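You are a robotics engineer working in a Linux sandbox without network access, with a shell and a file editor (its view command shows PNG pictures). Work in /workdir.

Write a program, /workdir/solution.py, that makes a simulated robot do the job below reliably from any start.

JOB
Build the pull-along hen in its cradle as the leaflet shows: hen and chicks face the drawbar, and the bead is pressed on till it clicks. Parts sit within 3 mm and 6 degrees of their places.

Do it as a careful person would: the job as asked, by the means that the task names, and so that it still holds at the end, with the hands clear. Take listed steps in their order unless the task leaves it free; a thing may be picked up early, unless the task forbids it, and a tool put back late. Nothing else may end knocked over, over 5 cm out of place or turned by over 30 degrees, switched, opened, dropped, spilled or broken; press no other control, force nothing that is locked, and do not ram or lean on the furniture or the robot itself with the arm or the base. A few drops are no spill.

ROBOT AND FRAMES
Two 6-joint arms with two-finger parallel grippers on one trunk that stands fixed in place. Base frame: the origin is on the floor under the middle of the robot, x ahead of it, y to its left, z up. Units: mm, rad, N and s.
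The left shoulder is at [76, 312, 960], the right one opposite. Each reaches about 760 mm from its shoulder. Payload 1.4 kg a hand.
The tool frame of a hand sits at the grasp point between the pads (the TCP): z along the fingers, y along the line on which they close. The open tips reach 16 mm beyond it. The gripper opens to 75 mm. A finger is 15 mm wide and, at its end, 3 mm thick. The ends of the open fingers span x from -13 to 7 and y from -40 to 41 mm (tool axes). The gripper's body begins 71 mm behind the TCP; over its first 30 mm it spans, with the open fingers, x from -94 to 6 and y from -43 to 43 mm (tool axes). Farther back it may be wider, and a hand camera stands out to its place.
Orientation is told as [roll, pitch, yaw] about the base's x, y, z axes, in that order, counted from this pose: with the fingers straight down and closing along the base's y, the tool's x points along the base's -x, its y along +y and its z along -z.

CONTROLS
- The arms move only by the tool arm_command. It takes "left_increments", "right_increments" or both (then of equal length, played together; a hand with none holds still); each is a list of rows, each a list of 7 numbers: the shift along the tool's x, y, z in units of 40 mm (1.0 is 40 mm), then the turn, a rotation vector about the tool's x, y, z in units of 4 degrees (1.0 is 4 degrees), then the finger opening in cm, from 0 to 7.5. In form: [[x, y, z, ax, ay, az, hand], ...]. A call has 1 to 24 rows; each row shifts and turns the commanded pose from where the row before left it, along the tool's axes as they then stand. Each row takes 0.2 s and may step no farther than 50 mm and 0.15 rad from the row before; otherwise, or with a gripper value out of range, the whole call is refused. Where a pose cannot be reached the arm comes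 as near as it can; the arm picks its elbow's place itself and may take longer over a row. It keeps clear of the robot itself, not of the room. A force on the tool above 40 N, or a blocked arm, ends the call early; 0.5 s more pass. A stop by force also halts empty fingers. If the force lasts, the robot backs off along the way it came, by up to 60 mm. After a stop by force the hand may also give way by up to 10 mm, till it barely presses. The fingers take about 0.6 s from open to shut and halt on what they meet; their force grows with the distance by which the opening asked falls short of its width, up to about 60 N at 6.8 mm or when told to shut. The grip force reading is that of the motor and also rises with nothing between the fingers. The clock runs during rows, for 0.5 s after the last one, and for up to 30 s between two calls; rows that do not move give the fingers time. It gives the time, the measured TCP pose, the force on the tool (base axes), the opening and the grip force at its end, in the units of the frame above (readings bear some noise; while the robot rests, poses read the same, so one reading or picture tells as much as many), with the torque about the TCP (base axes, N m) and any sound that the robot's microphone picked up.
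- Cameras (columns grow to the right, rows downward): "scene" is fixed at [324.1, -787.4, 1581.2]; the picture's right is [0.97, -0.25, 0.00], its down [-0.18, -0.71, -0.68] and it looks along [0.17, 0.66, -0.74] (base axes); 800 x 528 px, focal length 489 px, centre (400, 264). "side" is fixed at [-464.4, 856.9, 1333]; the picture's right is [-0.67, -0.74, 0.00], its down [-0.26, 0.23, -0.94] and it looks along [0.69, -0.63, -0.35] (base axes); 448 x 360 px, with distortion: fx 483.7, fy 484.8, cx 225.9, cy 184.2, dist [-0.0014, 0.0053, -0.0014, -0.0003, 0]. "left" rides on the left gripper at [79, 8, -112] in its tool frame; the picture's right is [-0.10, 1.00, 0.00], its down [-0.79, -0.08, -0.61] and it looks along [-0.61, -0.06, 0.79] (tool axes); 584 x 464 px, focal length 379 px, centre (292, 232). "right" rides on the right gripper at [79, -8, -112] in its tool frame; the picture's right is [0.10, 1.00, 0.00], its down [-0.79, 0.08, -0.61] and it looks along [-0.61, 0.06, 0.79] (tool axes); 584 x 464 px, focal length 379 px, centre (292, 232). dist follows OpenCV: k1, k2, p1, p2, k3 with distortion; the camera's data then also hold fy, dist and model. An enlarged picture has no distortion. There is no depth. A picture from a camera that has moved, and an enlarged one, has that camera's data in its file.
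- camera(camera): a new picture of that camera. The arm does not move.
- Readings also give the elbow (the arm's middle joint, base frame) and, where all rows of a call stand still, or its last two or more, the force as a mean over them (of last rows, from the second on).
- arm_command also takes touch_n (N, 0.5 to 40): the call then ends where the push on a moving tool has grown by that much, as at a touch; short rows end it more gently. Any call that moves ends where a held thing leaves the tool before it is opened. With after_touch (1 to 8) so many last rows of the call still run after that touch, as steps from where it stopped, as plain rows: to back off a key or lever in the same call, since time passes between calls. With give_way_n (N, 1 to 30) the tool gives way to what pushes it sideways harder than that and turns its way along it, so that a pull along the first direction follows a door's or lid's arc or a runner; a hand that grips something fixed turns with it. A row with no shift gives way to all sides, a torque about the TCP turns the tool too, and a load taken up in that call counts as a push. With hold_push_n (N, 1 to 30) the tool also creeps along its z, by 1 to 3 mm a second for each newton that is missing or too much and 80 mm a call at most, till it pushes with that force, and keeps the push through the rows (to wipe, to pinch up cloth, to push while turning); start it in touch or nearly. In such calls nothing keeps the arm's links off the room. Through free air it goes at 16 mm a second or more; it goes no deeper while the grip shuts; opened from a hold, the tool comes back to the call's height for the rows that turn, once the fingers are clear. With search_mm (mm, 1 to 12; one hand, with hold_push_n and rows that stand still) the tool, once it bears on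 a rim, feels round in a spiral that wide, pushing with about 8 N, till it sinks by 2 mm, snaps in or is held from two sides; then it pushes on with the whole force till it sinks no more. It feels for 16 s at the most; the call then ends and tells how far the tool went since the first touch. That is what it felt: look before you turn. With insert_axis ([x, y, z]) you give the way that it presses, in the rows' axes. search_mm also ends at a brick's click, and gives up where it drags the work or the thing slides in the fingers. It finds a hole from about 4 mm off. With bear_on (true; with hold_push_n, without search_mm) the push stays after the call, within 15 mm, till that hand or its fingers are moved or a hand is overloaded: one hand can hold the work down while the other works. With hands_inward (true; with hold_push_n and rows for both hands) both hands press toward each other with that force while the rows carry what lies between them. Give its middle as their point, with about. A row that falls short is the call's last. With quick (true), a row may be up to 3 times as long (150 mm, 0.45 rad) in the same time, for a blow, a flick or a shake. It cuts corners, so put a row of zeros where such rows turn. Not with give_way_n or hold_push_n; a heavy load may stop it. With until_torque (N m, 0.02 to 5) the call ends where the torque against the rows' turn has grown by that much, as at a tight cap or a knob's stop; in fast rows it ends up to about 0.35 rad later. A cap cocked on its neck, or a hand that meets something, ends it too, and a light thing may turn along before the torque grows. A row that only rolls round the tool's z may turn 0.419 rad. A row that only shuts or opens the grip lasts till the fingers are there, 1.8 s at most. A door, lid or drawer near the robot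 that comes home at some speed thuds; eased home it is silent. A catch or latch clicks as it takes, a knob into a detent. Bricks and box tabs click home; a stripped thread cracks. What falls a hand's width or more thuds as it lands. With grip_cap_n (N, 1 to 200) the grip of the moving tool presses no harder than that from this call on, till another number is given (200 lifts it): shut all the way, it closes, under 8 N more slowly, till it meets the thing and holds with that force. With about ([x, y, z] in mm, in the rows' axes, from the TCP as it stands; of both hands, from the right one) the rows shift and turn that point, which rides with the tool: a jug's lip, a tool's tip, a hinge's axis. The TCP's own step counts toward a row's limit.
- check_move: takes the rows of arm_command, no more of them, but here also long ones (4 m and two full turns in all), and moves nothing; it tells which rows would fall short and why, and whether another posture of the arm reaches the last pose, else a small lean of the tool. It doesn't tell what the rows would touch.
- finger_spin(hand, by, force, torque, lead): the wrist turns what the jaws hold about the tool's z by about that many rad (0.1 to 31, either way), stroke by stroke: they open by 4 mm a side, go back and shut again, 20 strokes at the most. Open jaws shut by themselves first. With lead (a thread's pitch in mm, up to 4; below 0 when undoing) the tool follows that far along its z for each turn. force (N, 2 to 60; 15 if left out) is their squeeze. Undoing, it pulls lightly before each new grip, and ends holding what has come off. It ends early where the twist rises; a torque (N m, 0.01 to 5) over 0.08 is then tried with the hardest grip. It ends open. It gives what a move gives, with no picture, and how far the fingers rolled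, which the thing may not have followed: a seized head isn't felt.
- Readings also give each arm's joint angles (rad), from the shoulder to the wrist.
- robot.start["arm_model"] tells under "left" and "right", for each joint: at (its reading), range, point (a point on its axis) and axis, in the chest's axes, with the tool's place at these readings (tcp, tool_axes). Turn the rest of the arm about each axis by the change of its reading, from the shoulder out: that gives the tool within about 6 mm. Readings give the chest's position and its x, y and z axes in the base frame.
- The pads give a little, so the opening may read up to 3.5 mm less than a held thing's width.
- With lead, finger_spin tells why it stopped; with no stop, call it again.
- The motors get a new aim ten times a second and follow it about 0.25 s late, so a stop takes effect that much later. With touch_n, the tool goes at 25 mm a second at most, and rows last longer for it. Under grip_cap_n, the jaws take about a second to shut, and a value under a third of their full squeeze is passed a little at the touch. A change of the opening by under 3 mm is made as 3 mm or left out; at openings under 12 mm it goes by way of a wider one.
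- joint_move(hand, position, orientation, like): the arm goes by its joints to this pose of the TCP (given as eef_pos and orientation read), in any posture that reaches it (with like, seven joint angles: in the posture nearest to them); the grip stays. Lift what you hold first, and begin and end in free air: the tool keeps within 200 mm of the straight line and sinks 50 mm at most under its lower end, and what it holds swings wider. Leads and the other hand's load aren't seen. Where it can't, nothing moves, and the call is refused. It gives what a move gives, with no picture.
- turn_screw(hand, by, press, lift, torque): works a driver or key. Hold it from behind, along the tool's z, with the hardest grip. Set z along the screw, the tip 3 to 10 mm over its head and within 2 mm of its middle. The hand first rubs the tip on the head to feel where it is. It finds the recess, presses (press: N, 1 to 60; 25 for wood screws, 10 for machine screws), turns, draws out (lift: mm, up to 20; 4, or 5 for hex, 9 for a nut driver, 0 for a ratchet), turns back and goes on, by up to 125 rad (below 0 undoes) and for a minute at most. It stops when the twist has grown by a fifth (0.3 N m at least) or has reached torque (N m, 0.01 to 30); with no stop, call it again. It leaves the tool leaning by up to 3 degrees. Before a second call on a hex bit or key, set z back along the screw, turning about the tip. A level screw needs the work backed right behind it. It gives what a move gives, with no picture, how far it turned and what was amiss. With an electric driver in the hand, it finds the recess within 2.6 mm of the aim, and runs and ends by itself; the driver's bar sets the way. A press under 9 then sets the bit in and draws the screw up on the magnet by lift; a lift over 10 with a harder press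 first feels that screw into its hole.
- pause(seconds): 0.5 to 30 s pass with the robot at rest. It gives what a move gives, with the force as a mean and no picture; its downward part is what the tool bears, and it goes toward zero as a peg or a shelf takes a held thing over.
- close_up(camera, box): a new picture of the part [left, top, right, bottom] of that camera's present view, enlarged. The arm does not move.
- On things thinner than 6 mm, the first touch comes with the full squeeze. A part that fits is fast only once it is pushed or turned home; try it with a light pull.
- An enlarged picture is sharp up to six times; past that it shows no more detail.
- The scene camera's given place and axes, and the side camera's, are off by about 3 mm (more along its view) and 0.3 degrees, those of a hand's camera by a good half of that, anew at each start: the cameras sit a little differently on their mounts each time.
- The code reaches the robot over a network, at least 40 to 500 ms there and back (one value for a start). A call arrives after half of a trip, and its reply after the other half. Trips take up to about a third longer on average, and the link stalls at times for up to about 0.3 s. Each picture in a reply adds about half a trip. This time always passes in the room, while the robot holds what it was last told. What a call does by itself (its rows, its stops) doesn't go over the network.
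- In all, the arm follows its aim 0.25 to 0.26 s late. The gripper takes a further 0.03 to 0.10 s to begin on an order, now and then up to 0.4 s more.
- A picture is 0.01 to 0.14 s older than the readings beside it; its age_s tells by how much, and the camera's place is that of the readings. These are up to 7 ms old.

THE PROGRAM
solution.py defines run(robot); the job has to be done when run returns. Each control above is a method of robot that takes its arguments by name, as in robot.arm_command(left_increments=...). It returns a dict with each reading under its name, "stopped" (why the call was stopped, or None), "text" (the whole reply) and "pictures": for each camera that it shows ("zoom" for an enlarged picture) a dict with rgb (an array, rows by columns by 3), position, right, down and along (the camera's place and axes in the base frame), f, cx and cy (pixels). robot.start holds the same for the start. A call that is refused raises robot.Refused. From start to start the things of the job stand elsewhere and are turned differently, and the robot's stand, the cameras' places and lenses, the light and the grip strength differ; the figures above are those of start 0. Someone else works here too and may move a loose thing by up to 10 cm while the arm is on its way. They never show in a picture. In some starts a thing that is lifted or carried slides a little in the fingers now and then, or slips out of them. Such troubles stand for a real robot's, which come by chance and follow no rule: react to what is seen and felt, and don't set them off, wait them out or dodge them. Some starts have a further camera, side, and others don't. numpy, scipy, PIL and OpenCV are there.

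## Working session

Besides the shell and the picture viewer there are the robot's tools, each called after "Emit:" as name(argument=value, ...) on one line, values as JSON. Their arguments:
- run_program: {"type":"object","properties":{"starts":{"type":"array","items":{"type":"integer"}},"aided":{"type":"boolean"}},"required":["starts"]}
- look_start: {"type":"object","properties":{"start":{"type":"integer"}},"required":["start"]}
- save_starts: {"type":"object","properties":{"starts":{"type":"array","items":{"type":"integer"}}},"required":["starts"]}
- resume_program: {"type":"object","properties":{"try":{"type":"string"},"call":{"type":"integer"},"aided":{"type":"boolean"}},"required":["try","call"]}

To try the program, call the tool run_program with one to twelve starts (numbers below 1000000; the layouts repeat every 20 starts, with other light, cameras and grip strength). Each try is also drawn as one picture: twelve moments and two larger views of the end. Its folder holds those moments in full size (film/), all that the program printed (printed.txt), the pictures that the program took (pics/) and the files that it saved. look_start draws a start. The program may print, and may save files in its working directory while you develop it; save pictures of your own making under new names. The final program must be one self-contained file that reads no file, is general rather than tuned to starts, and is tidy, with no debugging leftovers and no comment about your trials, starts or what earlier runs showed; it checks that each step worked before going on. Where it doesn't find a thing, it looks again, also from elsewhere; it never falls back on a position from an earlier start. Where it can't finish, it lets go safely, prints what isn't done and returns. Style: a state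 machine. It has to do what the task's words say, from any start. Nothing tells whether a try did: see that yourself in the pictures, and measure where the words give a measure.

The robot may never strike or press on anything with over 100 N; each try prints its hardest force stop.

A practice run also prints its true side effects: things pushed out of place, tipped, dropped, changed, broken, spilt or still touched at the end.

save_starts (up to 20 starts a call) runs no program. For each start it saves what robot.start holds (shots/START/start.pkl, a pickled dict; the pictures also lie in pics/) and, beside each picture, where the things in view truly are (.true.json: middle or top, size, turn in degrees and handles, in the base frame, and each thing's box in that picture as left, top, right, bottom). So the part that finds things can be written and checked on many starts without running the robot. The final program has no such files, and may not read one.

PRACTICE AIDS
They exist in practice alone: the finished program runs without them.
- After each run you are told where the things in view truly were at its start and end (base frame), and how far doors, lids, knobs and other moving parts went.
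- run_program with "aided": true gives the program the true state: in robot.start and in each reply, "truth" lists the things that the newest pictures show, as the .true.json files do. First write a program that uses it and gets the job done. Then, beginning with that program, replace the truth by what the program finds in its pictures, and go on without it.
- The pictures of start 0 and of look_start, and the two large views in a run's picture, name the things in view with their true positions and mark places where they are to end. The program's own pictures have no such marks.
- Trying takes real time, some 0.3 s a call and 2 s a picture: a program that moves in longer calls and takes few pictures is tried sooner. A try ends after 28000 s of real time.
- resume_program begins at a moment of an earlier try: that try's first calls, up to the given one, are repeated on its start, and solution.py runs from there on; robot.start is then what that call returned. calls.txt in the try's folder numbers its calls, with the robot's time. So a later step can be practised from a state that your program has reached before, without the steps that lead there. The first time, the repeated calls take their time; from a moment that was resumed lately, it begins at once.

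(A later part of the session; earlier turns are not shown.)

```bash
cd /workdir && cat dev/exp3.py && cat runs/010_start7/log.txt | head -200
```

```text
def setup(robot,bead=None):
    cell=Cell(robot);key=tuple(truth_frames(robot)['walnut drawbar'][0]['centre'][:2])
    populate(cell,[np.array(g) for g in TRAYS[key]],bead);return cell
def seeall(cell,cam,around=None):
    shot=cell.snap(cam,around)
    for n in(cell.chassis,*cell.trays.values()): cell.measure(shot,n,cell.riding_on(n),count=40)
    return shot
def aim(p,d,pitch,yaw):
    R=ori(pitch,yaw);return frame(np.array(p)-R@unit([-.61,0,.79])*d-R@[79,0,-112],R)
def calibrate(cell):
    for h,aims in(('left',[((550,-20,790),300,15,-35),((580,220,770),280,10,0),((580,220,770),240,25,-60)]),('right',[((550,-120,790),300,15,25),((540,-470,780),310,10,0),((540,-470,780),290,20,50)])):
        a=cell.arms[h];home=a.pose
        for x in aims: jgo(a,aim(*x));seeall(cell,h)
        jgo(a,home)
def take(cell,a,t,G,opening,force=30,lift=30):
    T=t.pose@G;a.spread_to(opening)
    jgo(a,shifted(nudged(T,[0,0,-45,0,0,0]),[-15,0,70]));a.go(nudged(T,[0,0,-35,0,0,0]))
    shot=seeall(cell,a.side);cell.measure(shot,t)
    T=t.pose@G;print('room',a.solve(T)[1]);a.go(nudged(T,[0,0,-6,0,0,0]),pace=15);a.settle(T);print('at grasp',a.miss(T))
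    shot=seeall(cell,a.side);cell.measure(shot,t);print('after look',a.miss(t.pose@G))
    T0=a.pose;home=(t.parent,t.local);a.shut(force);print('gap',a.gap,'moved',six(offset(T0,a.pose)),a.robot.log[-1][2][a.side+'_grip_force'])
    t.pass_to(a);t.loosen(spread(1,3));T0=a.pose;a.go(shifted(T0,[0,0,lift]),pace=8);print('lifted',a.gap,a.pose[:3,3]-T0[:3,3])
    shot=seeall(cell,a.side);cell.measure(shot,t,support=.5);print('in hand',six(offset(inv(G),t.local)))
    return home
def corners(t,m=8):
    p=t.shape.points;lo,hi=p.min(0)-m,p.max(0)+m
    return place(t.pose,[(x,y,z) for x in(lo[0],hi[0]) for y in(lo[1],hi[1]) for z in(lo[2],hi[2])])
def show(cell,a,t):
    DEV['tag']=a.robot.tag='show '+t.kind
    cell.snap(a.side,corners(t));cell.snap('scene',corners(t));DEV['tag']=a.robot.tag=''
def insert(cell,a,t,parent,local,out,depth,extra=2):
    out=np.array(out,float)
    goal=lambda d: shifted(parent.pose@local,out*d)@inv(t.local)
    a.go(goal(depth+6),pace=15);a.settle(goal(depth+3),t.local[:3,3])
    shot=seeall(cell,a.side);cell.measure(shot,t,support=.5);print('pre',a.miss(goal(depth+3),t.local[:3,3]))
    a.settle(goal(depth+3),t.local[:3,3],within=.5);print('settled',a.miss(goal(depth+3),t.local[:3,3]))
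    for d in list(np.arange(depth-4,0,-6))+[-extra]:
        a.go(goal(d),pace=2,pressing=True);r=a.robot.log[-1][2]
        print('  in',d,'miss',*a.miss(goal(d),t.local[:3,3]),r[a.side+'_ft_force'],a.gap)
        if a.miss(goal(d),t.local[:3,3])[0]@out>5.5: break
    a.relax();shot=seeall(cell,a.side);t.loosen(spread(1,3));cell.measure(shot,t,support=.5);print('seat err',six(offset(parent.pose@local,t.pose)))
def release(cell,a,t,parent,local):
    a.spread_to(a.gap+9);t.pass_to(parent);t.loosen(spread(1.5,3));a.go(nudged(a.pose,[0,0,-35,0,0,0]),pace=10)
    shot=seeall(cell,a.side);cell.measure(shot,t,support=.5);print('RESULT',t.kind,six(offset(local,t.local)))
    a.go(shifted(a.pose,[-20,0,70]))
def edge(y,z,pitch,zo=8,lean=0,yaw=0): return nudged(frame([0,y,z],ori(pitch,yaw,lean)),[0,0,-zo,0,0,0])
def body(robot):
    cell=setup(robot,(385,160));L,R=cell.arms['left'],cell.arms['right'];p=cell.parts;homes=[L.pose,R.pose]
    calibrate(cell)
    # fingers
    for a,sg in((L,1),(R,-1)):
        jgo(a,aim((400,sg*100,740),330,-15,-sg*30));DEV['tag']=robot.tag='fingers'
        for g in(75,45,20): a.spread_to(g);cell.snap(a.side);cell.snap(a.side,place(a.pose,[(0,g/2+15,20),(0,-g/2-15,20),(0,0,-25)]))
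        for roll in(0,45,90,-60):
            jgo(a,frame([480,sg*100,930],ori(70,-sg*25)@turn(Z,roll)));cell.snap('scene',place(a.pose,[(20,40,20),(20,-40,20),(-100,50,-110),(-100,-50,-110)]))
        jgo(a,homes[sg<0])
    DEV['tag']=robot.tag=''
    for name,G,op in(('chick',edge(-1,18,35),55),('comb',edge(0,11,30),52),('wing',edge(0,7,35),72),('teal',edge(-2.5,42,40),35),('hen',edge(44,106,45),70)):
        t=p[name][0];print('=====',name);home=take(cell,R,t,G,op);show(cell,R,t)
        insert(cell,R,t,*home,Z,15);release(cell,R,t,*home)
    jgo(R,homes[1])
    t=p['wheel'][1];print('===== wheel');take(cell,L,t,edge(0,0,30),72);show(cell,L,t)
    seat=frame([-42,107.9,-11]);L.go(shifted(L.pose,[-30,0,70]));jgo(L,shifted(cell.chassis.pose@seat,[-55,0,60])@inv(t.local))
    insert(cell,L,t,cell.chassis,seat,-X,43,0);release(cell,L,t,cell.chassis,seat)
    t=p['pin'][2];print('===== pin');take(cell,L,t,edge(0,27,25),28);show(cell,L,t)
    seat=frame([-63.5,107.9,-21.5],turn(Z,-30));L.go(shifted(L.pose,[-30,0,70]));jgo(L,shifted(cell.chassis.pose@seat,[0,0,60])@inv(t.local))
    insert(cell,L,t,cell.chassis,seat,Z,18.5);release(cell,L,t,cell.chassis,seat)
    cell.snap('scene',corners(t,40))
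    # closeness
    L.spread_to(15);R.spread_to(15)
    TL=frame([400,30,900],tool_axes([0.3,-1,-.6],-X));TR=frame([400,-30,900],tool_axes([0.3,1,-.6],X))
    for a,T in((L,TL),(R,TR)):
        if a.solve(T)[1]<0: T[:3,:2]*=-1
        jgo(a,shifted(T,[0,T[1,3]*2,0]));a.settle(T)
    for y in (-15,-10,-5,0,5):
        T=shifted(TR,[0,y+30,0]);R.go(T,pace=3);print(y,R.pose[:3,3],L.pose[:3,3],np.linalg.norm(place(R.pose,[0,0,16])-place(L.pose,[0,0,16])),R.said[R.said.find('chest axes'):][60:])
    cell.snap('scene',place(L.pose,[(60,60,60),(-60,-60,-60),(60,-60,0)]))
run=devrun(body)
    #1 left chassis exp 177 cnt 174 sup 0.96 d [-2.67  1.24  6.86 -1.24  0.53  0.23] sd [0.42 0.17 0.39] 0.1s
    #1 left tray1 exp 138 cnt 139 sup 1.00 d [ 0.38  0.21  0.4   0.16 -0.14  0.17] sd [0.44 0.13 0.52] 0.1s
    #1 left tray2 exp 29 cnt 29 sup 0.91 d [ 0.19 -0.01  0.31 -0.05  0.01  0.04] sd [0.68 0.98 0.72] 0.0s
    #2 left chassis exp 122 cnt 117 sup 0.99 d [-1.53 -4.5   2.16 -0.16 -0.03 -0.34] sd [0.55 0.41 0.64] 0.1s
    #2 left tray1 exp 366 cnt 368 sup 1.00 d [ 0.17 -0.25  0.42  0.11 -0.09 -0.03] sd [0.11 0.06 0.14] 0.1s
    #2 left tray2 exp 0 cnt 0 sup 0.00 d [0. 0. 0. 0. 0. 0.] sd [1.86 1.07 1.15] 0.0s
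    #3 left chassis exp 13 cnt 13 sup 1.00 d [ 0.29  2.25 -2.47  0.16 -0.    0.04] sd [1.33 2.16 1.14] 0.1s
    #3 left tray1 exp 386 cnt 379 sup 0.97 d [-0.43  5.26 -0.92  0.08 -0.11  0.05] sd [0.05 0.11 0.1 ] 0.2s
    #3 left tray2 exp 0 cnt 0 sup 0.00 d [0. 0. 0. 0. 0. 0.] sd [2.11 1.09 1.41] 0.1s
    #4 right chassis exp 265 cnt 249 sup 0.96 d [ 2.81 -0.97 -0.9  -1.32 -0.    0.82] sd [0.23 0.09 0.21] 0.1s
    #4 right tray1 exp 94 cnt 88 sup 0.98 d [-0.44  0.09  0.08  0.01 -0.06  0.08] sd [0.38 0.38 0.39] 0.1s
    #4 right tray2 exp 0 cnt 0 sup 0.00 d [0. 0. 0. 0. 0. 0.] sd [1.7  1.07 0.95] 0.0s
    #5 right chassis exp 85 cnt 86 sup 0.97 d [-2.92  5.64  0.76  0.28  0.09  0.37] sd [0.9  0.77 0.9 ] 0.0s
    #5 right tray1 exp 0 cnt 0 sup 0.00 d [ 0.  0.  0.  0.  0. -0.] sd [1.84 0.96 2.2 ] 0.0s
    #5 right tray2 exp 426 cnt 411 sup 0.97 d [ 0.37  0.15 -0.15  0.02 -0.02 -0.03] sd [0.1  0.14 0.2 ] 0.1s
    #6 right chassis exp 23 cnt 23 sup 0.96 d [ 1.04 -1.13 -0.56 -0.03 -0.04 -0.08] sd [1.69 1.79 1.25] 0.1s
    #6 right tray1 exp 0 cnt 0 sup 0.00 d [ 0.  0.  0. -0.  0. -0.] sd [6.97 3.25 4.99] 0.1s
    #6 right tray2 exp 464 cnt 443 sup 0.96 d [-1.01 -1.91  0.03 -0.1   0.22 -0.26] sd [0.07 0.1  0.15] 0.1s
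===== chick
    #27 right chassis exp 115 cnt 112 sup 0.97 d [ 1.52 -1.73 -0.12  0.01 -0.03  0.05] sd [1.02 0.53 0.45] 0.0s
    #27 right tray1 exp 0 cnt 0 sup 0.00 d [ 0.  0.  0.  0.  0. -0.] sd [1.92 0.71 1.52] 0.0s
    #27 right tray2 exp 412 cnt 407 sup 0.97 d [-2.53 -1.03 -0.02  0.09  0.01 -0.23] sd [0.13 0.14 0.18] 0.1s
    #27 right chick exp 68 cnt 64 sup 0.93 d [ 0.11  0.1  -0.05  0.16  0.06  0.16] sd [0.52 0.24 0.34] 0.0s
room 108.64365678342243
at grasp (array([ 0.28, -0.05, -0.35]), np.float64(0.5379147658692627))
    #28 right chassis exp 92 cnt 90 sup 0.99 d [ 0.38 -0.15  0.53 -0.02 -0.09  0.01] sd [0.77 0.46 0.39] 0.0s
    #28 right tray1 exp 0 cnt 0 sup 0.00 d [0. 0. 0. 0. 0. 0.] sd [1.63 0.59 1.  ] 0.0s
    #28 right tray2 exp 357 cnt 348 sup 0.96 d [-0.64 -0.26  0.1  -0.04  0.06 -0.09] sd [0.14 0.18 0.17] 0.1s
    #28 right chick exp 84 cnt 78 sup 0.94 d [ 0.04  0.14  0.28 -0.14 -0.2   0.26] sd [0.44 0.18 0.2 ] 0.0s
after look (array([ 0.39, -0.36, -1.06]), np.float64(0.6515002979069308))
gap 43.0 moved [-0.7  -0.34  0.37 -0.   -0.   -0.  ] 26.9
lifted 43.0 [-0.57 -0.58 28.53]
    #29 right chassis exp 121 cnt 121 sup 0.98 d [ 0.48 -0.05  0.61  0.04 -0.08  0.11] sd [0.67 0.36 0.36] 0.0s
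    #29 right tray1 exp 0 cnt 0 sup 0.00 d [ 0.  0.  0.  0.  0. -0.] sd [1.45 0.53 0.86] 0.0s
    #29 right tray2 exp 275 cnt 262 sup 0.96 d [-0.28 -0.15  0.18 -0.01 -0.01  0.09] sd [0.13 0.16 0.16] 0.1s
    #29 right chick exp 74 cnt 63 sup 0.88 d [ 0.09 -0.51  1.2   5.55  0.44  0.15] sd [0.58 0.18 0.26] 0.0s
in hand [-1.07  0.3   1.92  5.57  0.36  0.81]
    #32 right chassis exp 111 cnt 113 sup 0.98 d [ 0.04 -0.46 -0.8   0.07  0.09  0.05] sd [0.64 0.35 0.35] 0.0s
    #32 right tray1 exp 0 cnt 0 sup 0.00 d [ 0.  0.  0.  0. -0. -0.] sd [1.4  0.52 0.85] 0.0s
    #32 right tray2 exp 264 cnt 260 sup 0.97 d [-0.29 -0.01 -0.39  0.04  0.12  0.09] sd [0.13 0.18 0.16] 0.1s
    #32 right chick exp 70 cnt 65 sup 0.89 d [-0.04  0.01  0.14  0.03 -0.33  0.16] sd [0.49 0.16 0.22] 0.0s
pre (array([1.06, 0.78, 0.69]), np.float64(0.5967417580980229))
settled (array([-0.17, -0.04, -0.13]), np.float64(0.2550005698479273))
  in 11 miss [-0.52 -0.08  0.1 ] 0.21080045723001556 [-0.2, 0.8, 2.4] 42.7
  in 5 miss [-0.18 -0.23  0.46] 0.17349699697281976 [-1.8, 0.6, 2.4] 42.7
  in -2 miss [-0.06 -0.35  1.46] 0.19377700249708862 [-1.0, -0.5, 4.9] 42.7
    #33 right chassis exp 100 cnt 96 sup 0.96 d [ 0.03 -0.01  0.42  0.02 -0.08  0.05] sd [0.65 0.39 0.36] 0.0s
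    #33 right tray1 exp 0 cnt 0 sup 0.00 d [ 0.  0.  0.  0. -0. -0.] sd [1.4  0.53 0.86] 0.0s
    #33 right tray2 exp 260 cnt 250 sup 0.97 d [-0.2  -0.06 -0.06  0.04 -0.06  0.1 ] sd [0.15 0.21 0.18] 0.1s
    #33 right chick exp 77 cnt 63 sup 0.88 d [ 0.69  0.63  0.12  0.91 -0.84  1.25] sd [0.63 0.22 0.3 ] 0.0s
seat err [ 1.02  0.59  0.01  1.02 -1.05  1.43]
    #34 right chassis exp 111 cnt 109 sup 0.98 d [-0.22  0.48  0.47  0.01 -0.02  0.05] sd [0.63 0.35 0.35] 0.0s
    #34 right tray1 exp 0 cnt 0 sup 0.00 d [ 0.  0.  0.  0.  0. -0.] sd [1.35 0.52 0.85] 0.0s
    #34 right tray2 exp 402 cnt 388 sup 0.96 d [-0.68 -0.33  0.09  0.02 -0.02  0.02] sd [0.13 0.15 0.17] 0.1s
    #34 right chick exp 71 cnt 62 sup 0.86 d [ 0.12 -0.18 -0.04 -0.36  0.19 -1.08] sd [0.83 0.22 0.5 ] 0.0s
RESULT chick [ 0.91  0.53 -0.04  0.67 -0.86  0.37]
===== comb
    #35 right chassis exp 97 cnt 92 sup 0.98 d [ 0.77 -0.96 -0.21  0.04  0.03 -0.03] sd [0.57 0.33 0.42] 0.0s
    #35 right tray1 exp 0 cnt 0 sup 0.00 d [ 0.  0.  0.  0. -0.  0.] sd [1.23 0.51 0.9 ] 0.0s
    #35 right tray2 exp 402 cnt 393 sup 0.96 d [-0.92 -0.34 -0.35  0.03  0.07 -0.13] sd [0.09 0.09 0.11] 0.1s
    #35 right comb exp 30 cnt 31 sup 1.00 d [ 0.05 -0.07 -0.07  0.03  0.01  0.09] sd [0.54 0.21 0.4 ] 0.0s
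room 165.16737897343816
at grasp (array([ 1.78, -0.94,  0.5 ]), np.float64(0.1573851804400779))
    #36 right chassis exp 80 cnt 78 sup 0.97 d [-0.13 -0.15 -0.61  0.16  0.1   0.05] sd [0.6  0.35 0.44] 0.0s
    #36 right tray1 exp 0 cnt 0 sup 0.00 d [ 0.  0.  0. -0.  0.  0.] sd [1.26 0.51 0.91] 0.0s
    #36 right tray2 exp 383 cnt 377 sup 0.97 d [ 0.18  0.04 -0.31  0.04  0.   -0.02] sd [0.06 0.1  0.12] 0.1s
    #36 right comb exp 33 cnt 28 sup 1.00 d [ 0.16 -0.02 -0.12  0.04 -0.18  0.14] sd [0.55 0.2  0.32] 0.0s
after look (array([ 2.39, -0.68,  1.29]), np.float64(0.1853833279867521))
gap 36.4 moved [-0.02 -0.76  0.15  0.22 -0.01 -0.12] 27.5
lifted 36.4 [-4.68  0.26 24.19]
    #37 right chassis exp 90 cnt 87 sup 0.99 d [ 0.53 -0.04  0.7  -0.05 -0.08  0.08] sd [0.52 0.32 0.4 ] 0.0s
    #37 right tray1 exp 0 cnt 0 sup 0.00 d [ 0.  0.  0.  0.  0. -0.] sd [1.14 0.49 0.83] 0.0s
    #37 right tray2 exp 343 cnt 319 sup 0.95 d [-0.39 -0.38  0.53 -0.11  0.07 -0.01] sd [0.09 0.09 0.13] 0.1s
    #37 right comb exp 61 cnt 58 sup 1.00 d [ 1.16 -0.65  1.17  7.96 -1.4  -0.84] sd [0.76 0.14 0.47] 0.0s
in hand [-1.37  1.01 -0.07  8.15 -1.2  -0.89]
    #40 right chassis exp 85 cnt 84 sup 0.99 d [ 0.19 -0.57 -0.63  0.06  0.09  0.03] sd [0.52 0.3  0.42] 0.0s
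    #40 right tray1 exp 0 cnt 0 sup 0.00 d [0. 0. 0. 0. 0. 0.] sd [1.14 0.48 0.87] 0.0s
    #40 right tray2 exp 371 cnt 364 sup 0.98 d [-0.03 -0.24  0.23 -0.1   0.03  0.  ] sd [0.1  0.08 0.14] 0.1s
    #40 right comb exp 58 cnt 57 sup 0.98 d [-0.01  0.07 -0.04  0.32 -0.1   0.27] sd [0.65 0.12 0.4 ] 0.0s
pre (array([0.24, 0.5 , 0.28]), np.float64(0.3892773663690634))
settled (array([-0.02,  0.07, -0.42]), np.float64(0.13701024753631053))
  in 11 miss [-0.32  0.36  3.18] 0.26028611188893763 [0.2, -0.2, 2.1] 36.4
  in 5 miss [-0.06 -0.31  4.71] 0.09729968021877267 [-2.9, 0.9, 7.8] 36.0
  in -2 miss [ 1.01 -1.91  5.38] 0.6425208327863171 [-2.8, 0.3, 7.2] 33.2
    #41 right chassis exp 78 cnt 76 sup 0.99 d [-0.55  1.06  0.48  0.05 -0.01  0.09] sd [0.55 0.31 0.41] 0.0s
    #41 right tray1 exp 0 cnt 0 sup 0.00 d [ 0.  0.  0. -0. -0. -0.] sd [1.15 0.48 0.84] 0.0s
    #41 right tray2 exp 395 cnt 376 sup 0.97 d [ 0.35  0.65  0.37 -0.11  0.02  0.02] sd [0.07 0.09 0.14] 0.1s
    #41 right comb exp 35 cnt 17 sup 0.53 d [ 0.46 -0.03  1.66  1.6   1.4  -2.29] sd [1.12 0.44 0.62] 0.0s
seat err [ 1.52 -3.72  5.92  0.87  1.03 -2.59]
    #42 right chassis exp 97 cnt 95 sup 0.98 d [ 0.8  -0.53  0.4   0.   -0.04 -0.03] sd [0.49 0.28 0.38] 0.0s
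    #42 right tray1 exp 0 cnt 0 sup 0.00 d [ 0.  0.  0.  0. -0.  0.] sd [1.06 0.47 0.81] 0.0s
    #42 right tray2 exp 429 cnt 402 sup 0.91 d [-0.49 -0.14  0.15 -0.    0.04 -0.11] sd [0.09 0.08 0.13] 0.1s
    #42 right comb exp 40 cnt 18 sup 0.47 d [-2.54 -1.92 -3.12  4.81 -3.33 -1.09] sd [1.36 0.5  1.19] 0.0s
RESULT comb [ 2.48 -3.8   6.51  0.81  0.67 -2.48]
===== wing
    #43 right chassis exp 32 cnt 32 sup 0.97 d [ 0.36 -0.32 -0.15  0.   -0.01  0.01] sd [0.68 0.45 0.58] 0.0s
    #43 right tray1 exp 0 cnt 0 sup 0.00 d [ 0.  0.  0.  0. -0. -0.] sd [1.68 0.88 1.43] 0.0s
    #43 right tray2 exp 486 cnt 426 sup 0.90 d [-0.15 -0.22 -0.11  0.05  0.07 -0.04] sd [0.07 0.11 0.1 ] 0.1s
    #43 right wing exp 36 cnt 38 sup 0.95 d [ 0.08 -0.18  0.03 -0.06  0.36 -0.13] sd [0.57 0.17 0.32] 0.0s
room 169.49314327657362
at grasp (array([ 2.79, -0.95,  1.3 ]), np.float64(0.9010627809939784))
    #44 right chassis exp 21 cnt 20 sup 1.00 d [-0.23 -0.07 -0.65  0.14  0.09 -0.05] sd [0.67 0.46 0.6 ] 0.0s
    #44 right tray1 exp 0 cnt 0 sup 0.00 d [ 0.  0.  0.  0. -0.  0.] sd [1.58 0.78 1.33] 0.0s
    #44 right tray2 exp 493 cnt 427 sup 0.87 d [-0.33  0.46 -1.24 -0.01  0.16 -0.03] sd [0.05 0.11 0.09] 0.1s
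    #44 right wing exp 22 cnt 23 sup 1.00 d [ 0.01  0.18 -0.21 -0.04  0.21 -0.12] sd [0.61 0.2  0.28] 0.0s
after look (array([ 3.12, -1.43,  2.07]), np.float64(1.2447186319950567))
gap 57.0 moved [ 0.58 -1.39 -0.24 -0.06  0.11 -0.09] 26.4
    STOP right stopped in row 4 (right hand): the held thing left the tool; the commanded pose is now the measured one
lifted 28.0 [-8.28  2.02 19.92]
    #45 right chassis exp 33 cnt 31 sup 0.97 d [ 0.31 -0.23  0.11 -0.06 -0.05  0.04] sd [0.6  0.43 0.54] 0.0s
    #45 right tray1 exp 0 cnt 0 sup 0.00 d [ 0.  0.  0.  0.  0. -0.] sd [1.45 0.74 1.22] 0.0s
    #45 right tray2 exp 436 cnt 386 sup 0.89 d [ 0.56 -0.03  0.52  0.05 -0.07 -0.  ] sd [0.07 0.09 0.12] 0.1s
    #45 right wing exp 55 cnt 11 sup 0.20 d [-0.12  0.24 -0.14 -1.22  0.25 -0.43] sd [0.99 0.3  0.52] 0.0s
in hand [-2.8   2.88 -1.96  0.26  1.09 -0.22]
    STOP right stopped in row 1 (right hand): the held thing left the tool; the commanded pose is now the measured one
    #48 right chassis exp 23 cnt 6 sup 0.26 d [ 0.34 -0.29 -0.05 -0.03 -0.02  0.04] sd [0.63 0.48 0.7 ] 0.0s
    #48 right tray1 exp 0 cnt 0 sup 0.00 d [ 0.  0.  0.  0. -0. -0.] sd [1.45 0.72 1.21] 0.0s
    #48 right tray2 exp 485 cnt 127 sup 0.26 d [ 0.59  0.39  0.77 -0.19  0.22 -0.12] sd [0.17 0.21 0.23] 0.1s
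    #48 right wing exp 52 cnt 6 sup 0.11 d [-0.23  0.38  0.28  1.19  0.17  0.28] sd [1.12 0.44 0.59] 0.0s
pre (array([ 7.23,  2.94, -2.62]), np.float64(1.6649524986678357))
settled (array([-0.4 , -0.65,  0.02]), np.float64(0.20772322344179953))
  in 11 miss [ 0.01 -0.59  2.05] 0.1575756927215383 [-3.9, 1.7, 2.1] 0.0
  in 5 miss [1.22 0.83 2.65] 0.48471802351699117 [-0.8, 0.4, 2.2] 0.0
  in -2 miss [ 0.86 -0.08  2.31] 0.5143203118774775 [0.9, -0.3, 2.1] 0.0
    #49 right chassis exp 18 cnt 0 sup 0.00 d [ 0.01 -0.01 -0.01  0.    0.   -0.  ] sd [0.8  0.64 0.77] 0.0s
    #49 right tray1 exp 0 cnt 0 sup 0.00 d [ 0.  0.  0.  0. -0. -0.] sd [1.55 0.78 1.32] 0.0s
    #49 right tray2 exp 534 cnt 120 sup 0.22 d [ 0.83  0.28  0.77 -0.31 -0.    0.11] sd [0.13 0.2  0.23] 0.1s
    #49 right wing exp 22 cnt 13 sup 0.54 d [ 0.14 -1.77  1.39 -1.05 -1.99  1.37] sd [1.71 0.53 0.92] 0.0s
seat err [ 1.45 -0.58  1.22  0.12 -0.46  0.26]
    #50 right chassis exp 33 cnt 24 sup 0.71 d [ 0.51 -0.23  0.33 -0.1  -0.07  0.06] sd [0.63 0.44 0.57] 0.0s
    #50 right tray1 exp 0 cnt 0 sup 0.00 d [ 0.  0.  0.  0. -0. -0.] sd [1.55 0.82 1.33] 0.0s
    #50 right tray2 exp 490 cnt 99 sup 0.20 d [ 0.9   0.19  1.09 -0.24 -0.06 -0.07] sd [0.16 0.23 0.25] 0.1s
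    #50 right wing exp 36 cnt 14 sup 0.41 d [ 2.3  -3.    5.77 -3.99  2.07  2.76] sd [2.17 0.56 0.95] 0.0s
RESULT wing [ 1.52 -0.63  1.42  0.12 -0.46  0.25]
===== teal
    #51 right chassis exp 70 cnt 71 sup 1.00 d [ 0.92 -0.63 -0.11  0.05 -0.06  0.07] sd [0.42 0.3  0.43] 0.0s
    #51 right tray1 exp 0 cnt 0 sup 0.00 d [ 0.  0.  0.  0. -0. -0.] sd [1.01 0.49 0.84] 0.0s
    #51 right tray2 exp 544 cnt 288 sup 0.54 d [ 0.5   0.2   0.8  -0.14  0.1   0.03] sd [0.36 0.14 0.18] 0.1s
    #51 right teal exp 47 cnt 10 sup 0.20 d [ 0.06  0.32  0.08 -1.47  0.07  0.13] sd [0.75 0.54 0.55] 0.0s
room 145.11290434890128
at grasp (array([0.25, 0.13, 0.61]), np.float64(0.22183523799183277))
    #52 right chassis exp 55 cnt 54 sup 1.00 d [ 0.29 -0.21  0.22 -0.07 -0.08  0.06] sd [0.54 0.35 0.49] 0.0s
    #52 right tray1 exp 0 cnt 0 sup 0.00 d [ 0.  0.  0.  0. -0. -0.] sd [1.12 0.5  0.94] 0.0s
    #52 right tray2 exp 525 cnt 271 sup 0.53 d [ 0.24 -0.1   0.58 -0.21 -0.01 -0.01] sd [0.29 0.14 0.16] 0.1s
    #52 right teal exp 55 cnt 9 sup 0.17 d [ 0.02 -1.13  0.01  2.74  0.23  0.42] sd [0.76 0.46 0.69] 0.0s
after look (array([0.02, 0.35, 0.19]), np.float64(0.21556510253165656))
gap 0.0 moved [ 0.61 -0.1   0.53 -0.01  0.34  0.11] 32.2
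lifted 0.0 [ 0.2  -0.29 28.31]
    #53 right chassis exp 57 cnt 57 sup 0.98 d [ 0.46 -0.19  0.26 -0.06 -0.07  0.11] sd [0.52 0.32 0.48] 0.0s
    #53 right tray1 exp 0 cnt 0 sup 0.00 d [ 0.  0.  0.  0.  0. -0.] sd [1.1  0.49 0.9 ] 0.0s
    #53 right tray2 exp 448 cnt 270 sup 0.59 d [ 0.31 -0.07  0.82 -0.11  0.03 -0.05] sd [0.36 0.14 0.18] 0.1s
    #53 right teal exp 56 cnt 30 sup 0.53 d [ 1.22 -1.13  1.7   3.82 -2.46  0.72] sd [1.14 0.32 0.92] 0.0s
in hand [ 1.6  -1.55  2.39  3.66 -2.55  0.48]
    #56 right chassis exp 54 cnt 57 sup 1.00 d [ 0.09 -0.28 -0.26  0.07 -0.    0.01] sd [0.51 0.3  0.48] 0.0s
    #56 right tray1 exp 0 cnt 0 sup 0.00 d [0. 0. 0. 0. 0. 0.] sd [1.09 0.48 0.91] 0.0s
    #56 right tray2 exp 497 cnt 320 sup 0.63 d [ 0.11  0.37  0.14 -0.07  0.02 -0.06] sd [0.34 0.14 0.18] 0.1s
    #56 right teal exp 58 cnt 28 sup 0.47 d [ 0.35 -0.22  0.27  0.07  2.92  0.38] sd [1.14 0.36 0.84] 0.0s
pre (array([1.04, 0.1 , 0.87]), np.float64(0.15386743758526536))
settled (array([1.8 , 0.31, 1.22]), np.float64(0.23111668304328387))
  in 11 miss [-0.46  0.69  1.34] 0.0998618848200049 [0.7, -0.4, 1.6] 0.0
  in 5 miss [-0.94  0.37  1.97] 0.09616076429080771 [-0.3, 0.0, 1.1] 0.0
  in -2 miss [-1.13  0.25  2.11] 0.06419702988145651 [0.0, 0.7, 2.2] 0.0
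    #57 right chassis exp 55 cnt 56 sup 1.00 d [ 0.31 -0.22  0.13 -0.03 -0.04  0.07] sd [0.51 0.3  0.48] 0.0s
    #57 right tray1 exp 0 cnt 0 sup 0.00 d [ 0.  0.  0.  0. -0.  0.] sd [1.09 0.48 0.93] 0.0s
    #57 right tray2 exp 547 cnt 367 sup 0.66 d [ 0.34 -0.13  1.18 -0.04  0.06 -0.07] sd [0.28 0.12 0.13] 0.1s
    #57 right teal exp 42 cnt 11 sup 0.28 d [ 0.11  0.97  0.21 -3.86  0.96 -0.38] sd [1.67 0.92 1.49] 0.0s
seat err [-2.01  0.51 -0.26  0.03  0.12 -0.04]
    #58 right chassis exp 70 cnt 69 sup 0.99 d [ 0.3   0.04  0.31  0.04 -0.06  0.07] sd [0.38 0.27 0.41] 0.0s
    #58 right tray1 exp 0 cnt 0 sup 0.00 d [ 0.  0.  0.  0. -0.  0.] sd [0.95 0.47 0.84] 0.0s
    #58 right tray2 exp 588 cnt 322 sup 0.54 d [ 0.18  0.31  0.22  0.03  0.05 -0.05] sd [0.35 0.11 0.2 ] 0.1s
    #58 right teal exp 44 cnt 13 sup 0.33 d [ 0.45  2.03 -0.96 -2.24  1.38 -2.58] sd [2.46 0.99 1.37] 0.0s
RESULT teal [-2.18  0.79 -0.08  0.12  0.13  0.07]
===== hen
    #59 right chassis exp 0 cnt 0 sup 0.00 d [0. 0. 0. 0. 0. 0.] sd [0.92 0.77 0.82] 0.0s
    #59 right tray1 exp 0 cnt 0 sup 0.00 d [ 0.  0.  0.  0. -0.  0.] sd [1.56 0.9  1.32] 0.0s
    #59 right tray2 exp 242 cnt 80 sup 0.31 d [ 0.55 -1.63  1.28  0.13 -0.06 -0.11] sd [0.49 0.3  0.21] 0.1s
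    #59 right hen exp 231 cnt 100 sup 0.50 d [ 2.29 -1.8   3.36 -0.17  5.69 -0.56] sd [0.71 0.39 0.19] 0.1s
room 70.69063784266217
at grasp (array([-0.11,  0.55, -0.03]), np.float64(0.22565331647973516))
    #60 right chassis exp 0 cnt 0 sup 0.00 d [0. 0. 0. 0. 0. 0.] sd [0.94 0.78 0.84] 0.0s
    #60 right tray1 exp 0 cnt 0 sup 0.00 d [ 0.  0.  0.  0. -0.  0.] sd [1.62 0.9  1.38] 0.0s
    #60 right tray2 exp 327 cnt 87 sup 0.28 d [ 0.48 -1.83  1.85  0.32 -0.1  -0.16] sd [0.38 0.18 0.15] 0.1s
    #60 right hen exp 288 cnt 104 sup 0.40 d [ 2.67 -2.58  3.36 -0.5   5.13 -1.23] sd [0.69 0.27 0.14] 0.1s
after look (array([-0.11,  0.55, -0.03]), np.float64(0.22565331647973516))
gap 0.0 moved [ 1.56 -0.36  0.15  0.23  0.23  0.24] 42.1
lifted 0.0 [ 0.9  -0.4  27.67]
    #61 right chassis exp 0 cnt 0 sup 0.00 d [0. 0. 0. 0. 0. 0.] sd [1.   0.81 0.86] 0.0s
    #61 right tray1 exp 0 cnt 0 sup 0.00 d [ 0.  0.  0.  0. -0.  0.] sd [1.64 0.94 1.37] 0.0s
    #61 right tray2 exp 0 cnt 0 sup 0.00 d [ 0.  0.  0. -0.  0.  0.] sd [0.98 0.93 0.93] 0.0s
    #61 right hen exp 264 cnt 91 sup 0.32 d [ -2.07   1.45  -7.41  -2.14 -10.83   2.47] sd [0.57 0.38 0.29] 0.1s
in hand [ 1.81 -0.59  1.44 -0.22 -0.26  0.26]
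    #64 right chassis exp 0 cnt 0 sup 0.00 d [0. 0. 0. 0. 0. 0.] sd [0.97 0.8  0.85] 0.0s
    #64 right tray1 exp 0 cnt 0 sup 0.00 d [ 0.  0.  0.  0. -0.  0.] sd [1.62 0.92 1.37] 0.0s
    #64 right tray2 exp 0 cnt 0 sup 0.00 d [ 0.  0.  0. -0.  0.  0.] sd [0.94 0.91 0.9 ] 0.0s
    #64 right hen exp 264 cnt 98 sup 0.40 d [-0.45 -3.1  -3.41  1.03 -4.41  1.72] sd [0.78 0.39 0.25] 0.1s
pre (array([-1.72,  0.56, -1.43]), np.float64(0.4766167380385813))
settled (array([ 0.4, -0.2,  0. ]), np.float64(0.19709451525885852))
  in 11 miss [ 1.34 -0.25  4.04] 0.35854224324468037 [-7.7, 2.9, 0.1] 0.0
  in 5 miss [ 0.79 -0.47  4.53] 0.18154117687700538 [-0.7, 0.2, 1.3] 0.0
  in -2 miss [ 0.43 -0.68  4.34] 0.14433626016507914 [-4.1, 2.0, 0.1] 0.0
```

```bash
cd /workdir && cat runs/010_start7/log.txt | tail -n +201; ls runs/010_start7 runs/010_start7/pics | head -40
```

```text
    #65 right chassis exp 0 cnt 0 sup 0.00 d [0. 0. 0. 0. 0. 0.] sd [0.96 0.78 0.85] 0.0s
    #65 right tray1 exp 0 cnt 0 sup 0.00 d [ 0.  0.  0.  0. -0.  0.] sd [1.63 0.91 1.38] 0.0s
    #65 right tray2 exp 2 cnt 0 sup 0.00 d [ 0.  0.  0. -0.  0.  0.] sd [0.92 0.9  0.88] 0.0s
    #65 right hen exp 264 cnt 125 sup 0.50 d [ 1.25 -2.67 -2.55 -2.71  5.77 -8.45] sd [0.76 0.25 0.17] 0.1s
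seat err [ 3.94 -5.11  4.45 -2.8   5.31 -8.62]
    #66 right chassis exp 0 cnt 0 sup 0.00 d [0. 0. 0. 0. 0. 0.] sd [0.92 0.77 0.82] 0.0s
    #66 right tray1 exp 0 cnt 0 sup 0.00 d [0. 0. 0. 0. 0. 0.] sd [1.56 0.9  1.32] 0.0s
    #66 right tray2 exp 239 cnt 106 sup 0.44 d [ 0.35 -0.49  0.61  0.06 -0.02 -0.  ] sd [0.51 0.3  0.23] 0.1s
    #66 right hen exp 239 cnt 145 sup 0.69 d [ 2.51  0.72  3.59 -1.18  6.52  0.6 ] sd [1.13 0.37 0.2 ] 0.1s
RESULT hen [ 4.81 -4.08  5.22 -3.44 12.24 -8.23]
===== wheel
    #67 left chassis exp 137 cnt 138 sup 0.99 d [-0.58  0.42  0.78 -0.14 -0.1  -0.17] sd [0.38 0.16 0.38] 0.1s
    #67 left tray1 exp 328 cnt 326 sup 0.98 d [-0.15  0.08 -0.01 -0.01 -0.06 -0.02] sd [0.09 0.04 0.08] 0.1s
    #67 left tray2 exp 0 cnt 0 sup 0.00 d [ 0.  0.  0.  0. -0.  0.] sd [1.05 0.41 0.79] 0.0s
    #67 left wheel exp 70 cnt 66 sup 0.93 d [-0.07  0.    0.03 -0.09 -0.01 -0.05] sd [0.38 0.08 0.29] 0.1s
room 100.30480242853844
at grasp (array([-1.41,  0.33, -2.14]), np.float64(0.36223844188928495))
    #68 left chassis exp 88 cnt 83 sup 0.98 d [ 0.35 -0.35  0.91 -0.11 -0.02 -0.1 ] sd [0.42 0.19 0.43] 0.1s
    #68 left tray1 exp 318 cnt 298 sup 0.95 d [-0.26 -0.02 -0.03 -0.04  0.03  0.03] sd [0.07 0.03 0.06] 0.1s
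    #68 left tray2 exp 0 cnt 0 sup 0.00 d [ 0.  0.  0. -0.  0.  0.] sd [1.02 0.41 0.75] 0.0s
    #68 left wheel exp 91 cnt 82 sup 0.89 d [-0.16  0.02  0.14  0.1  -0.1   0.07] sd [0.25 0.06 0.14] 0.1s
after look (array([-1.57,  0.59, -2.9 ]), np.float64(0.5446439334111443))
gap 53.5 moved [-0.1   0.03 -0.18 -0.02 -0.   -0.03] 27.9
lifted 53.5 [-0.67  0.34 28.22]
    #69 left chassis exp 115 cnt 111 sup 0.97 d [ 0.27 -0.25  0.75  0.   -0.01 -0.04] sd [0.32 0.16 0.34] 0.1s
    #69 left tray1 exp 178 cnt 174 sup 0.99 d [-0.19  0.2   0.45  0.08  0.02  0.03] sd [0.16 0.06 0.1 ] 0.1s
    #69 left tray2 exp 0 cnt 0 sup 0.00 d [ 0.  0.  0.  0.  0. -0.] sd [0.92 0.4  0.72] 0.0s
    #69 left wheel exp 107 cnt 87 sup 0.83 d [-0.14  0.77  0.24 -0.57  0.1  -0.09] sd [0.31 0.06 0.16] 0.1s
in hand [ 1.41 -0.07  2.78 -0.65 -0.41  0.03]
    #72 left chassis exp 153 cnt 146 sup 0.95 d [-0.07 -0.46  0.97 -0.12 -0.12 -0.04] sd [0.45 0.26 0.15] 0.0s
    #72 left tray1 exp 110 cnt 106 sup 0.98 d [-0.29  0.08  0.13  0.04 -0.14 -0.1 ] sd [0.43 0.22 0.33] 0.0s
    #72 left tray2 exp 0 cnt 0 sup 0.00 d [ 0.  0.  0. -0. -0.  0.] sd [1.   0.43 0.6 ] 0.0s
    #72 left wheel exp 120 cnt 85 sup 0.73 d [-0.05  0.02  0.06 -0.1  -0.13  0.02] sd [0.27 0.06 0.15] 0.0s
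pre (array([-0.01,  0.97, -0.63]), np.float64(0.14213672026357935))
settled (array([ 0.17, -0.15, -0.12]), np.float64(0.13872946994677568))
  in 39 miss [-1.81 -0.3   1.73] 0.3738331213190536 [-4.9, 3.5, 0.6] 53.5
  in 33 miss [-2.4   0.14  0.76] 0.6106876373838597 [-4.9, 4.0, -1.1] 53.5
  in 27 miss [-1.7   0.02  1.12] 0.5593587108937045 [-4.7, 3.4, 0.1] 53.5
  in 21 miss [-2.59  0.04  0.74] 0.6243096879418181 [-5.9, 4.1, -0.2] 53.5
  in 15 miss [-1.78  0.03  0.69] 0.522573916553456 [-6.1, 3.0, -0.2] 53.5
  in 9 miss [-1.27 -0.47  0.42] 0.5549497687366572 [-5.1, 2.8, -0.1] 53.5
  in 3 miss [-0.85 -0.76  0.46] 0.5375622672240415 [-6.1, 3.4, 0.3] 53.5
  in 0 miss [-1.25 -0.4   0.69] 0.5759682598029382 [-4.9, 3.8, 0.4] 53.5
    #73 left chassis exp 227 cnt 192 sup 0.86 d [-0.22 -0.68  0.61  0.02 -0.02 -0.46] sd [0.37 0.09 0.16] 0.0s
    #73 left tray1 exp 102 cnt 103 sup 1.00 d [-0.78  0.43 -0.36  0.03 -0.    0.15] sd [0.37 0.21 0.32] 0.0s
    #73 left tray2 exp 0 cnt 0 sup 0.00 d [ 0.  0.  0.  0. -0. -0.] sd [0.93 0.42 0.6 ] 0.0s
    #73 left wheel exp 93 cnt 62 sup 0.89 d [ 0.14 -0.34 -2.27  0.54 -6.38  1.73] sd [0.55 0.12 0.32] 0.1s
seat err [-1.85 -0.21 -2.4   0.37 -6.44  2.4 ]
    #74 left chassis exp 322 cnt 276 sup 0.87 d [-0.84 -1.18  0.69  0.02  0.05 -0.38] sd [0.21 0.08 0.12] 0.1s
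    #74 left tray1 exp 107 cnt 106 sup 0.99 d [-0.65  0.47 -0.17  0.02 -0.05  0.17] sd [0.34 0.19 0.3 ] 0.0s
    #74 left tray2 exp 0 cnt 0 sup 0.00 d [ 0.  0.  0. -0.  0. -0.] sd [0.72 0.4  0.54] 0.0s
    #74 left wheel exp 74 cnt 63 sup 0.89 d [ 0.6  -0.23 -1.14 -0.74 -3.31 -1.8 ] sd [0.73 0.15 0.68] 0.0s
RESULT wheel [-1.06 -0.18 -3.81 -0.05 -9.77  0.74]
===== pin
    #75 left chassis exp 141 cnt 131 sup 0.92 d [ 0.5   0.24  0.46 -0.12  0.08 -0.04] sd [0.54 0.22 0.39] 0.1s
    #75 left tray1 exp 385 cnt 379 sup 0.99 d [-0.51 -0.11 -0.24  0.03  0.02 -0.05] sd [0.12 0.06 0.09] 0.1s
    #75 left tray2 exp 0 cnt 0 sup 0.00 d [ 0.  0.  0. -0.  0. -0.] sd [0.92 0.4  0.72] 0.0s
    #75 left pin exp 27 cnt 27 sup 1.00 d [-0.09  0.02 -0.12  0.1  -0.1  -0.  ] sd [0.6  0.42 0.54] 0.0s
room 157.64839413591903
at grasp (array([1.09, 0.17, 0.54]), np.float64(0.05912749084929949))
    #76 left chassis exp 102 cnt 96 sup 0.97 d [ 0.09  0.05 -0.27 -0.23  0.19 -0.04] sd [0.5  0.21 0.38] 0.0s
    #76 left tray1 exp 395 cnt 389 sup 0.97 d [-0.21 -0.25 -0.17  0.07 -0.01 -0.01] sd [0.1  0.05 0.07] 0.1s
    #76 left tray2 exp 0 cnt 0 sup 0.00 d [0. 0. 0. 0. 0. 0.] sd [0.91 0.4  0.68] 0.0s
    #76 left pin exp 32 cnt 30 sup 0.97 d [-0.08 -0.09 -0.1   0.08  0.22 -0.  ] sd [0.59 0.35 0.43] 0.0s
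after look (array([1.44, 0.26, 1.2 ]), np.float64(0.25902851792488196))
gap 11.5 moved [ 0.93  0.23  0.23 -0.03  0.17  0.07] 27.6
lifted 11.5 [-0.29 -0.24 27.92]
    #77 left chassis exp 131 cnt 119 sup 0.93 d [ 0.28 -0.31  0.78 -0.07  0.04 -0.12] sd [0.45 0.2  0.35] 0.0s
    #77 left tray1 exp 355 cnt 341 sup 0.99 d [-0.32 -0.04  0.29  0.11 -0.02 -0.06] sd [0.11 0.05 0.08] 0.1s
    #77 left tray2 exp 0 cnt 0 sup 0.00 d [ 0.  0.  0.  0. -0. -0.] sd [0.88 0.4  0.66] 0.0s
    #77 left pin exp 33 cnt 25 sup 0.76 d [ 0.49 -0.58  0.53 -1.56  0.38  0.05] sd [0.97 0.41 0.72] 0.0s
in hand [-0.38 -0.96 -0.06 -1.5   0.52  0.08]
    #80 left chassis exp 375 cnt 356 sup 0.92 d [-0.79 -1.01 -0.88  0.12  0.03 -0.37] sd [0.12 0.06 0.1 ] 0.1s
    #80 left tray1 exp 48 cnt 48 sup 1.00 d [-0.14 -0.11 -0.18  0.03  0.03  0.12] sd [0.47 0.14 0.41] 0.0s
    #80 left tray2 exp 76 cnt 32 sup 0.43 d [-0.05  0.04 -0.27 -0.03 -0.07 -0.03] sd [0.49 0.35 0.33] 0.0s
    #80 left pin exp 33 cnt 26 sup 0.79 d [ 0.07 -0.1  -0.05 -0.17  0.12  0.05] sd [0.87 0.28 0.65] 0.0s
pre (array([-0.68,  0.7 , -0.02]), np.float64(0.37957874796108393))
settled (array([-0.16, -0.02,  0.01]), np.float64(0.3100999527683721))
  in 14.5 miss [-2.38  0.83  0.79] 0.1726745937904559 [1.4, 1.1, 2.9] 11.5
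  in 8.5 miss [-3.77  0.97  0.04] 0.42948797418394047 [-6.5, 4.0, 3.1] 11.5
  in 2.5 miss [-4.95  2.24  1.73] 0.6962154614857804 [-2.5, 1.0, 5.0] 11.5
  in -2 miss [-6.78  3.11  1.29] 1.2288934575702415 [-4.4, 2.0, 5.1] 11.5
    #81 left chassis exp 323 cnt 176 sup 0.53 d [-0.17  0.53 -0.24 -0.    0.16  0.33] sd [0.26 0.1  0.18] 0.1s
    #81 left tray1 exp 52 cnt 51 sup 1.00 d [-0.16  0.58  0.05  0.   -0.01  0.18] sd [0.59 0.17 0.52] 0.0s
    #81 left tray2 exp 36 cnt 7 sup 0.21 d [-0.21  0.11 -0.86  0.01 -0.03 -0.02] sd [0.79 0.4  0.57] 0.0s
    #81 left pin exp 35 cnt 29 sup 0.88 d [-0.1  -0.09  0.06 -0.35  0.18  0.12] sd [0.99 0.29 0.76] 0.0s
seat err [-9.32 -0.45 -1.3  -0.23  1.39 -0.05]
    #82 left chassis exp 353 cnt 219 sup 0.61 d [ 0.04 -0.82  0.29  0.02 -0.22  0.34] sd [0.2  0.09 0.18] 0.1s
    #82 left tray1 exp 54 cnt 52 sup 1.00 d [ 0.3  -0.89  0.08 -0.1  -0.07 -0.03] sd [0.51 0.13 0.42] 0.0s
    #82 left tray2 exp 75 cnt 30 sup 0.39 d [ 0.07 -0.08  0.49 -0.04  0.01  0.01] sd [0.57 0.37 0.4 ] 0.0s
    #82 left pin exp 42 cnt 14 sup 0.36 d [-1.3   0.47 -1.46 -0.67 -2.38  0.05] sd [1.75 0.57 1.55] 0.0s
RESULT pin [-9.05 -0.42  0.19 -0.24  1.4   0.06]
-15 [398.67 -15.2  900.49] [399.71  30.19 899.42] 18.871331301071848 0]]
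-10 [399.74  -9.93 899.87] [399.71  30.19 899.42] 13.55225740118976 0]]
-5 [400.45  -5.24 899.37] [399.71  30.19 899.42] 8.933312741428713 0]]
0 [400.95  -2.84 898.21] [399.71  30.19 899.42] 6.851211697170854 0]]
5 [401.92  -0.02 897.14] [399.71  30.19 899.42] 5.252000493855004 0]]
runs/010_start7:
calls.pkl
calls.txt
film
film.png
log.txt
pics
printed.txt
shots.pkl
solution.py

runs/010_start7/pics:
000_left.json
000_left.png
000_right.json
000_right.png
000_scene.json
000_scene.png
000_side.json
000_side.png
002_left.json
002_left.png
005_left.json
005_left.png
007_left.json
007_left.png
011_right.json
011_right.png
014_right.json
014_right.png
016_right.json
016_right.png
021_left.json
021_left.png
022_zoom.json
022_zoom.png
024_left.json
024_left.png
026_zoom.json
026_zoom.png
```

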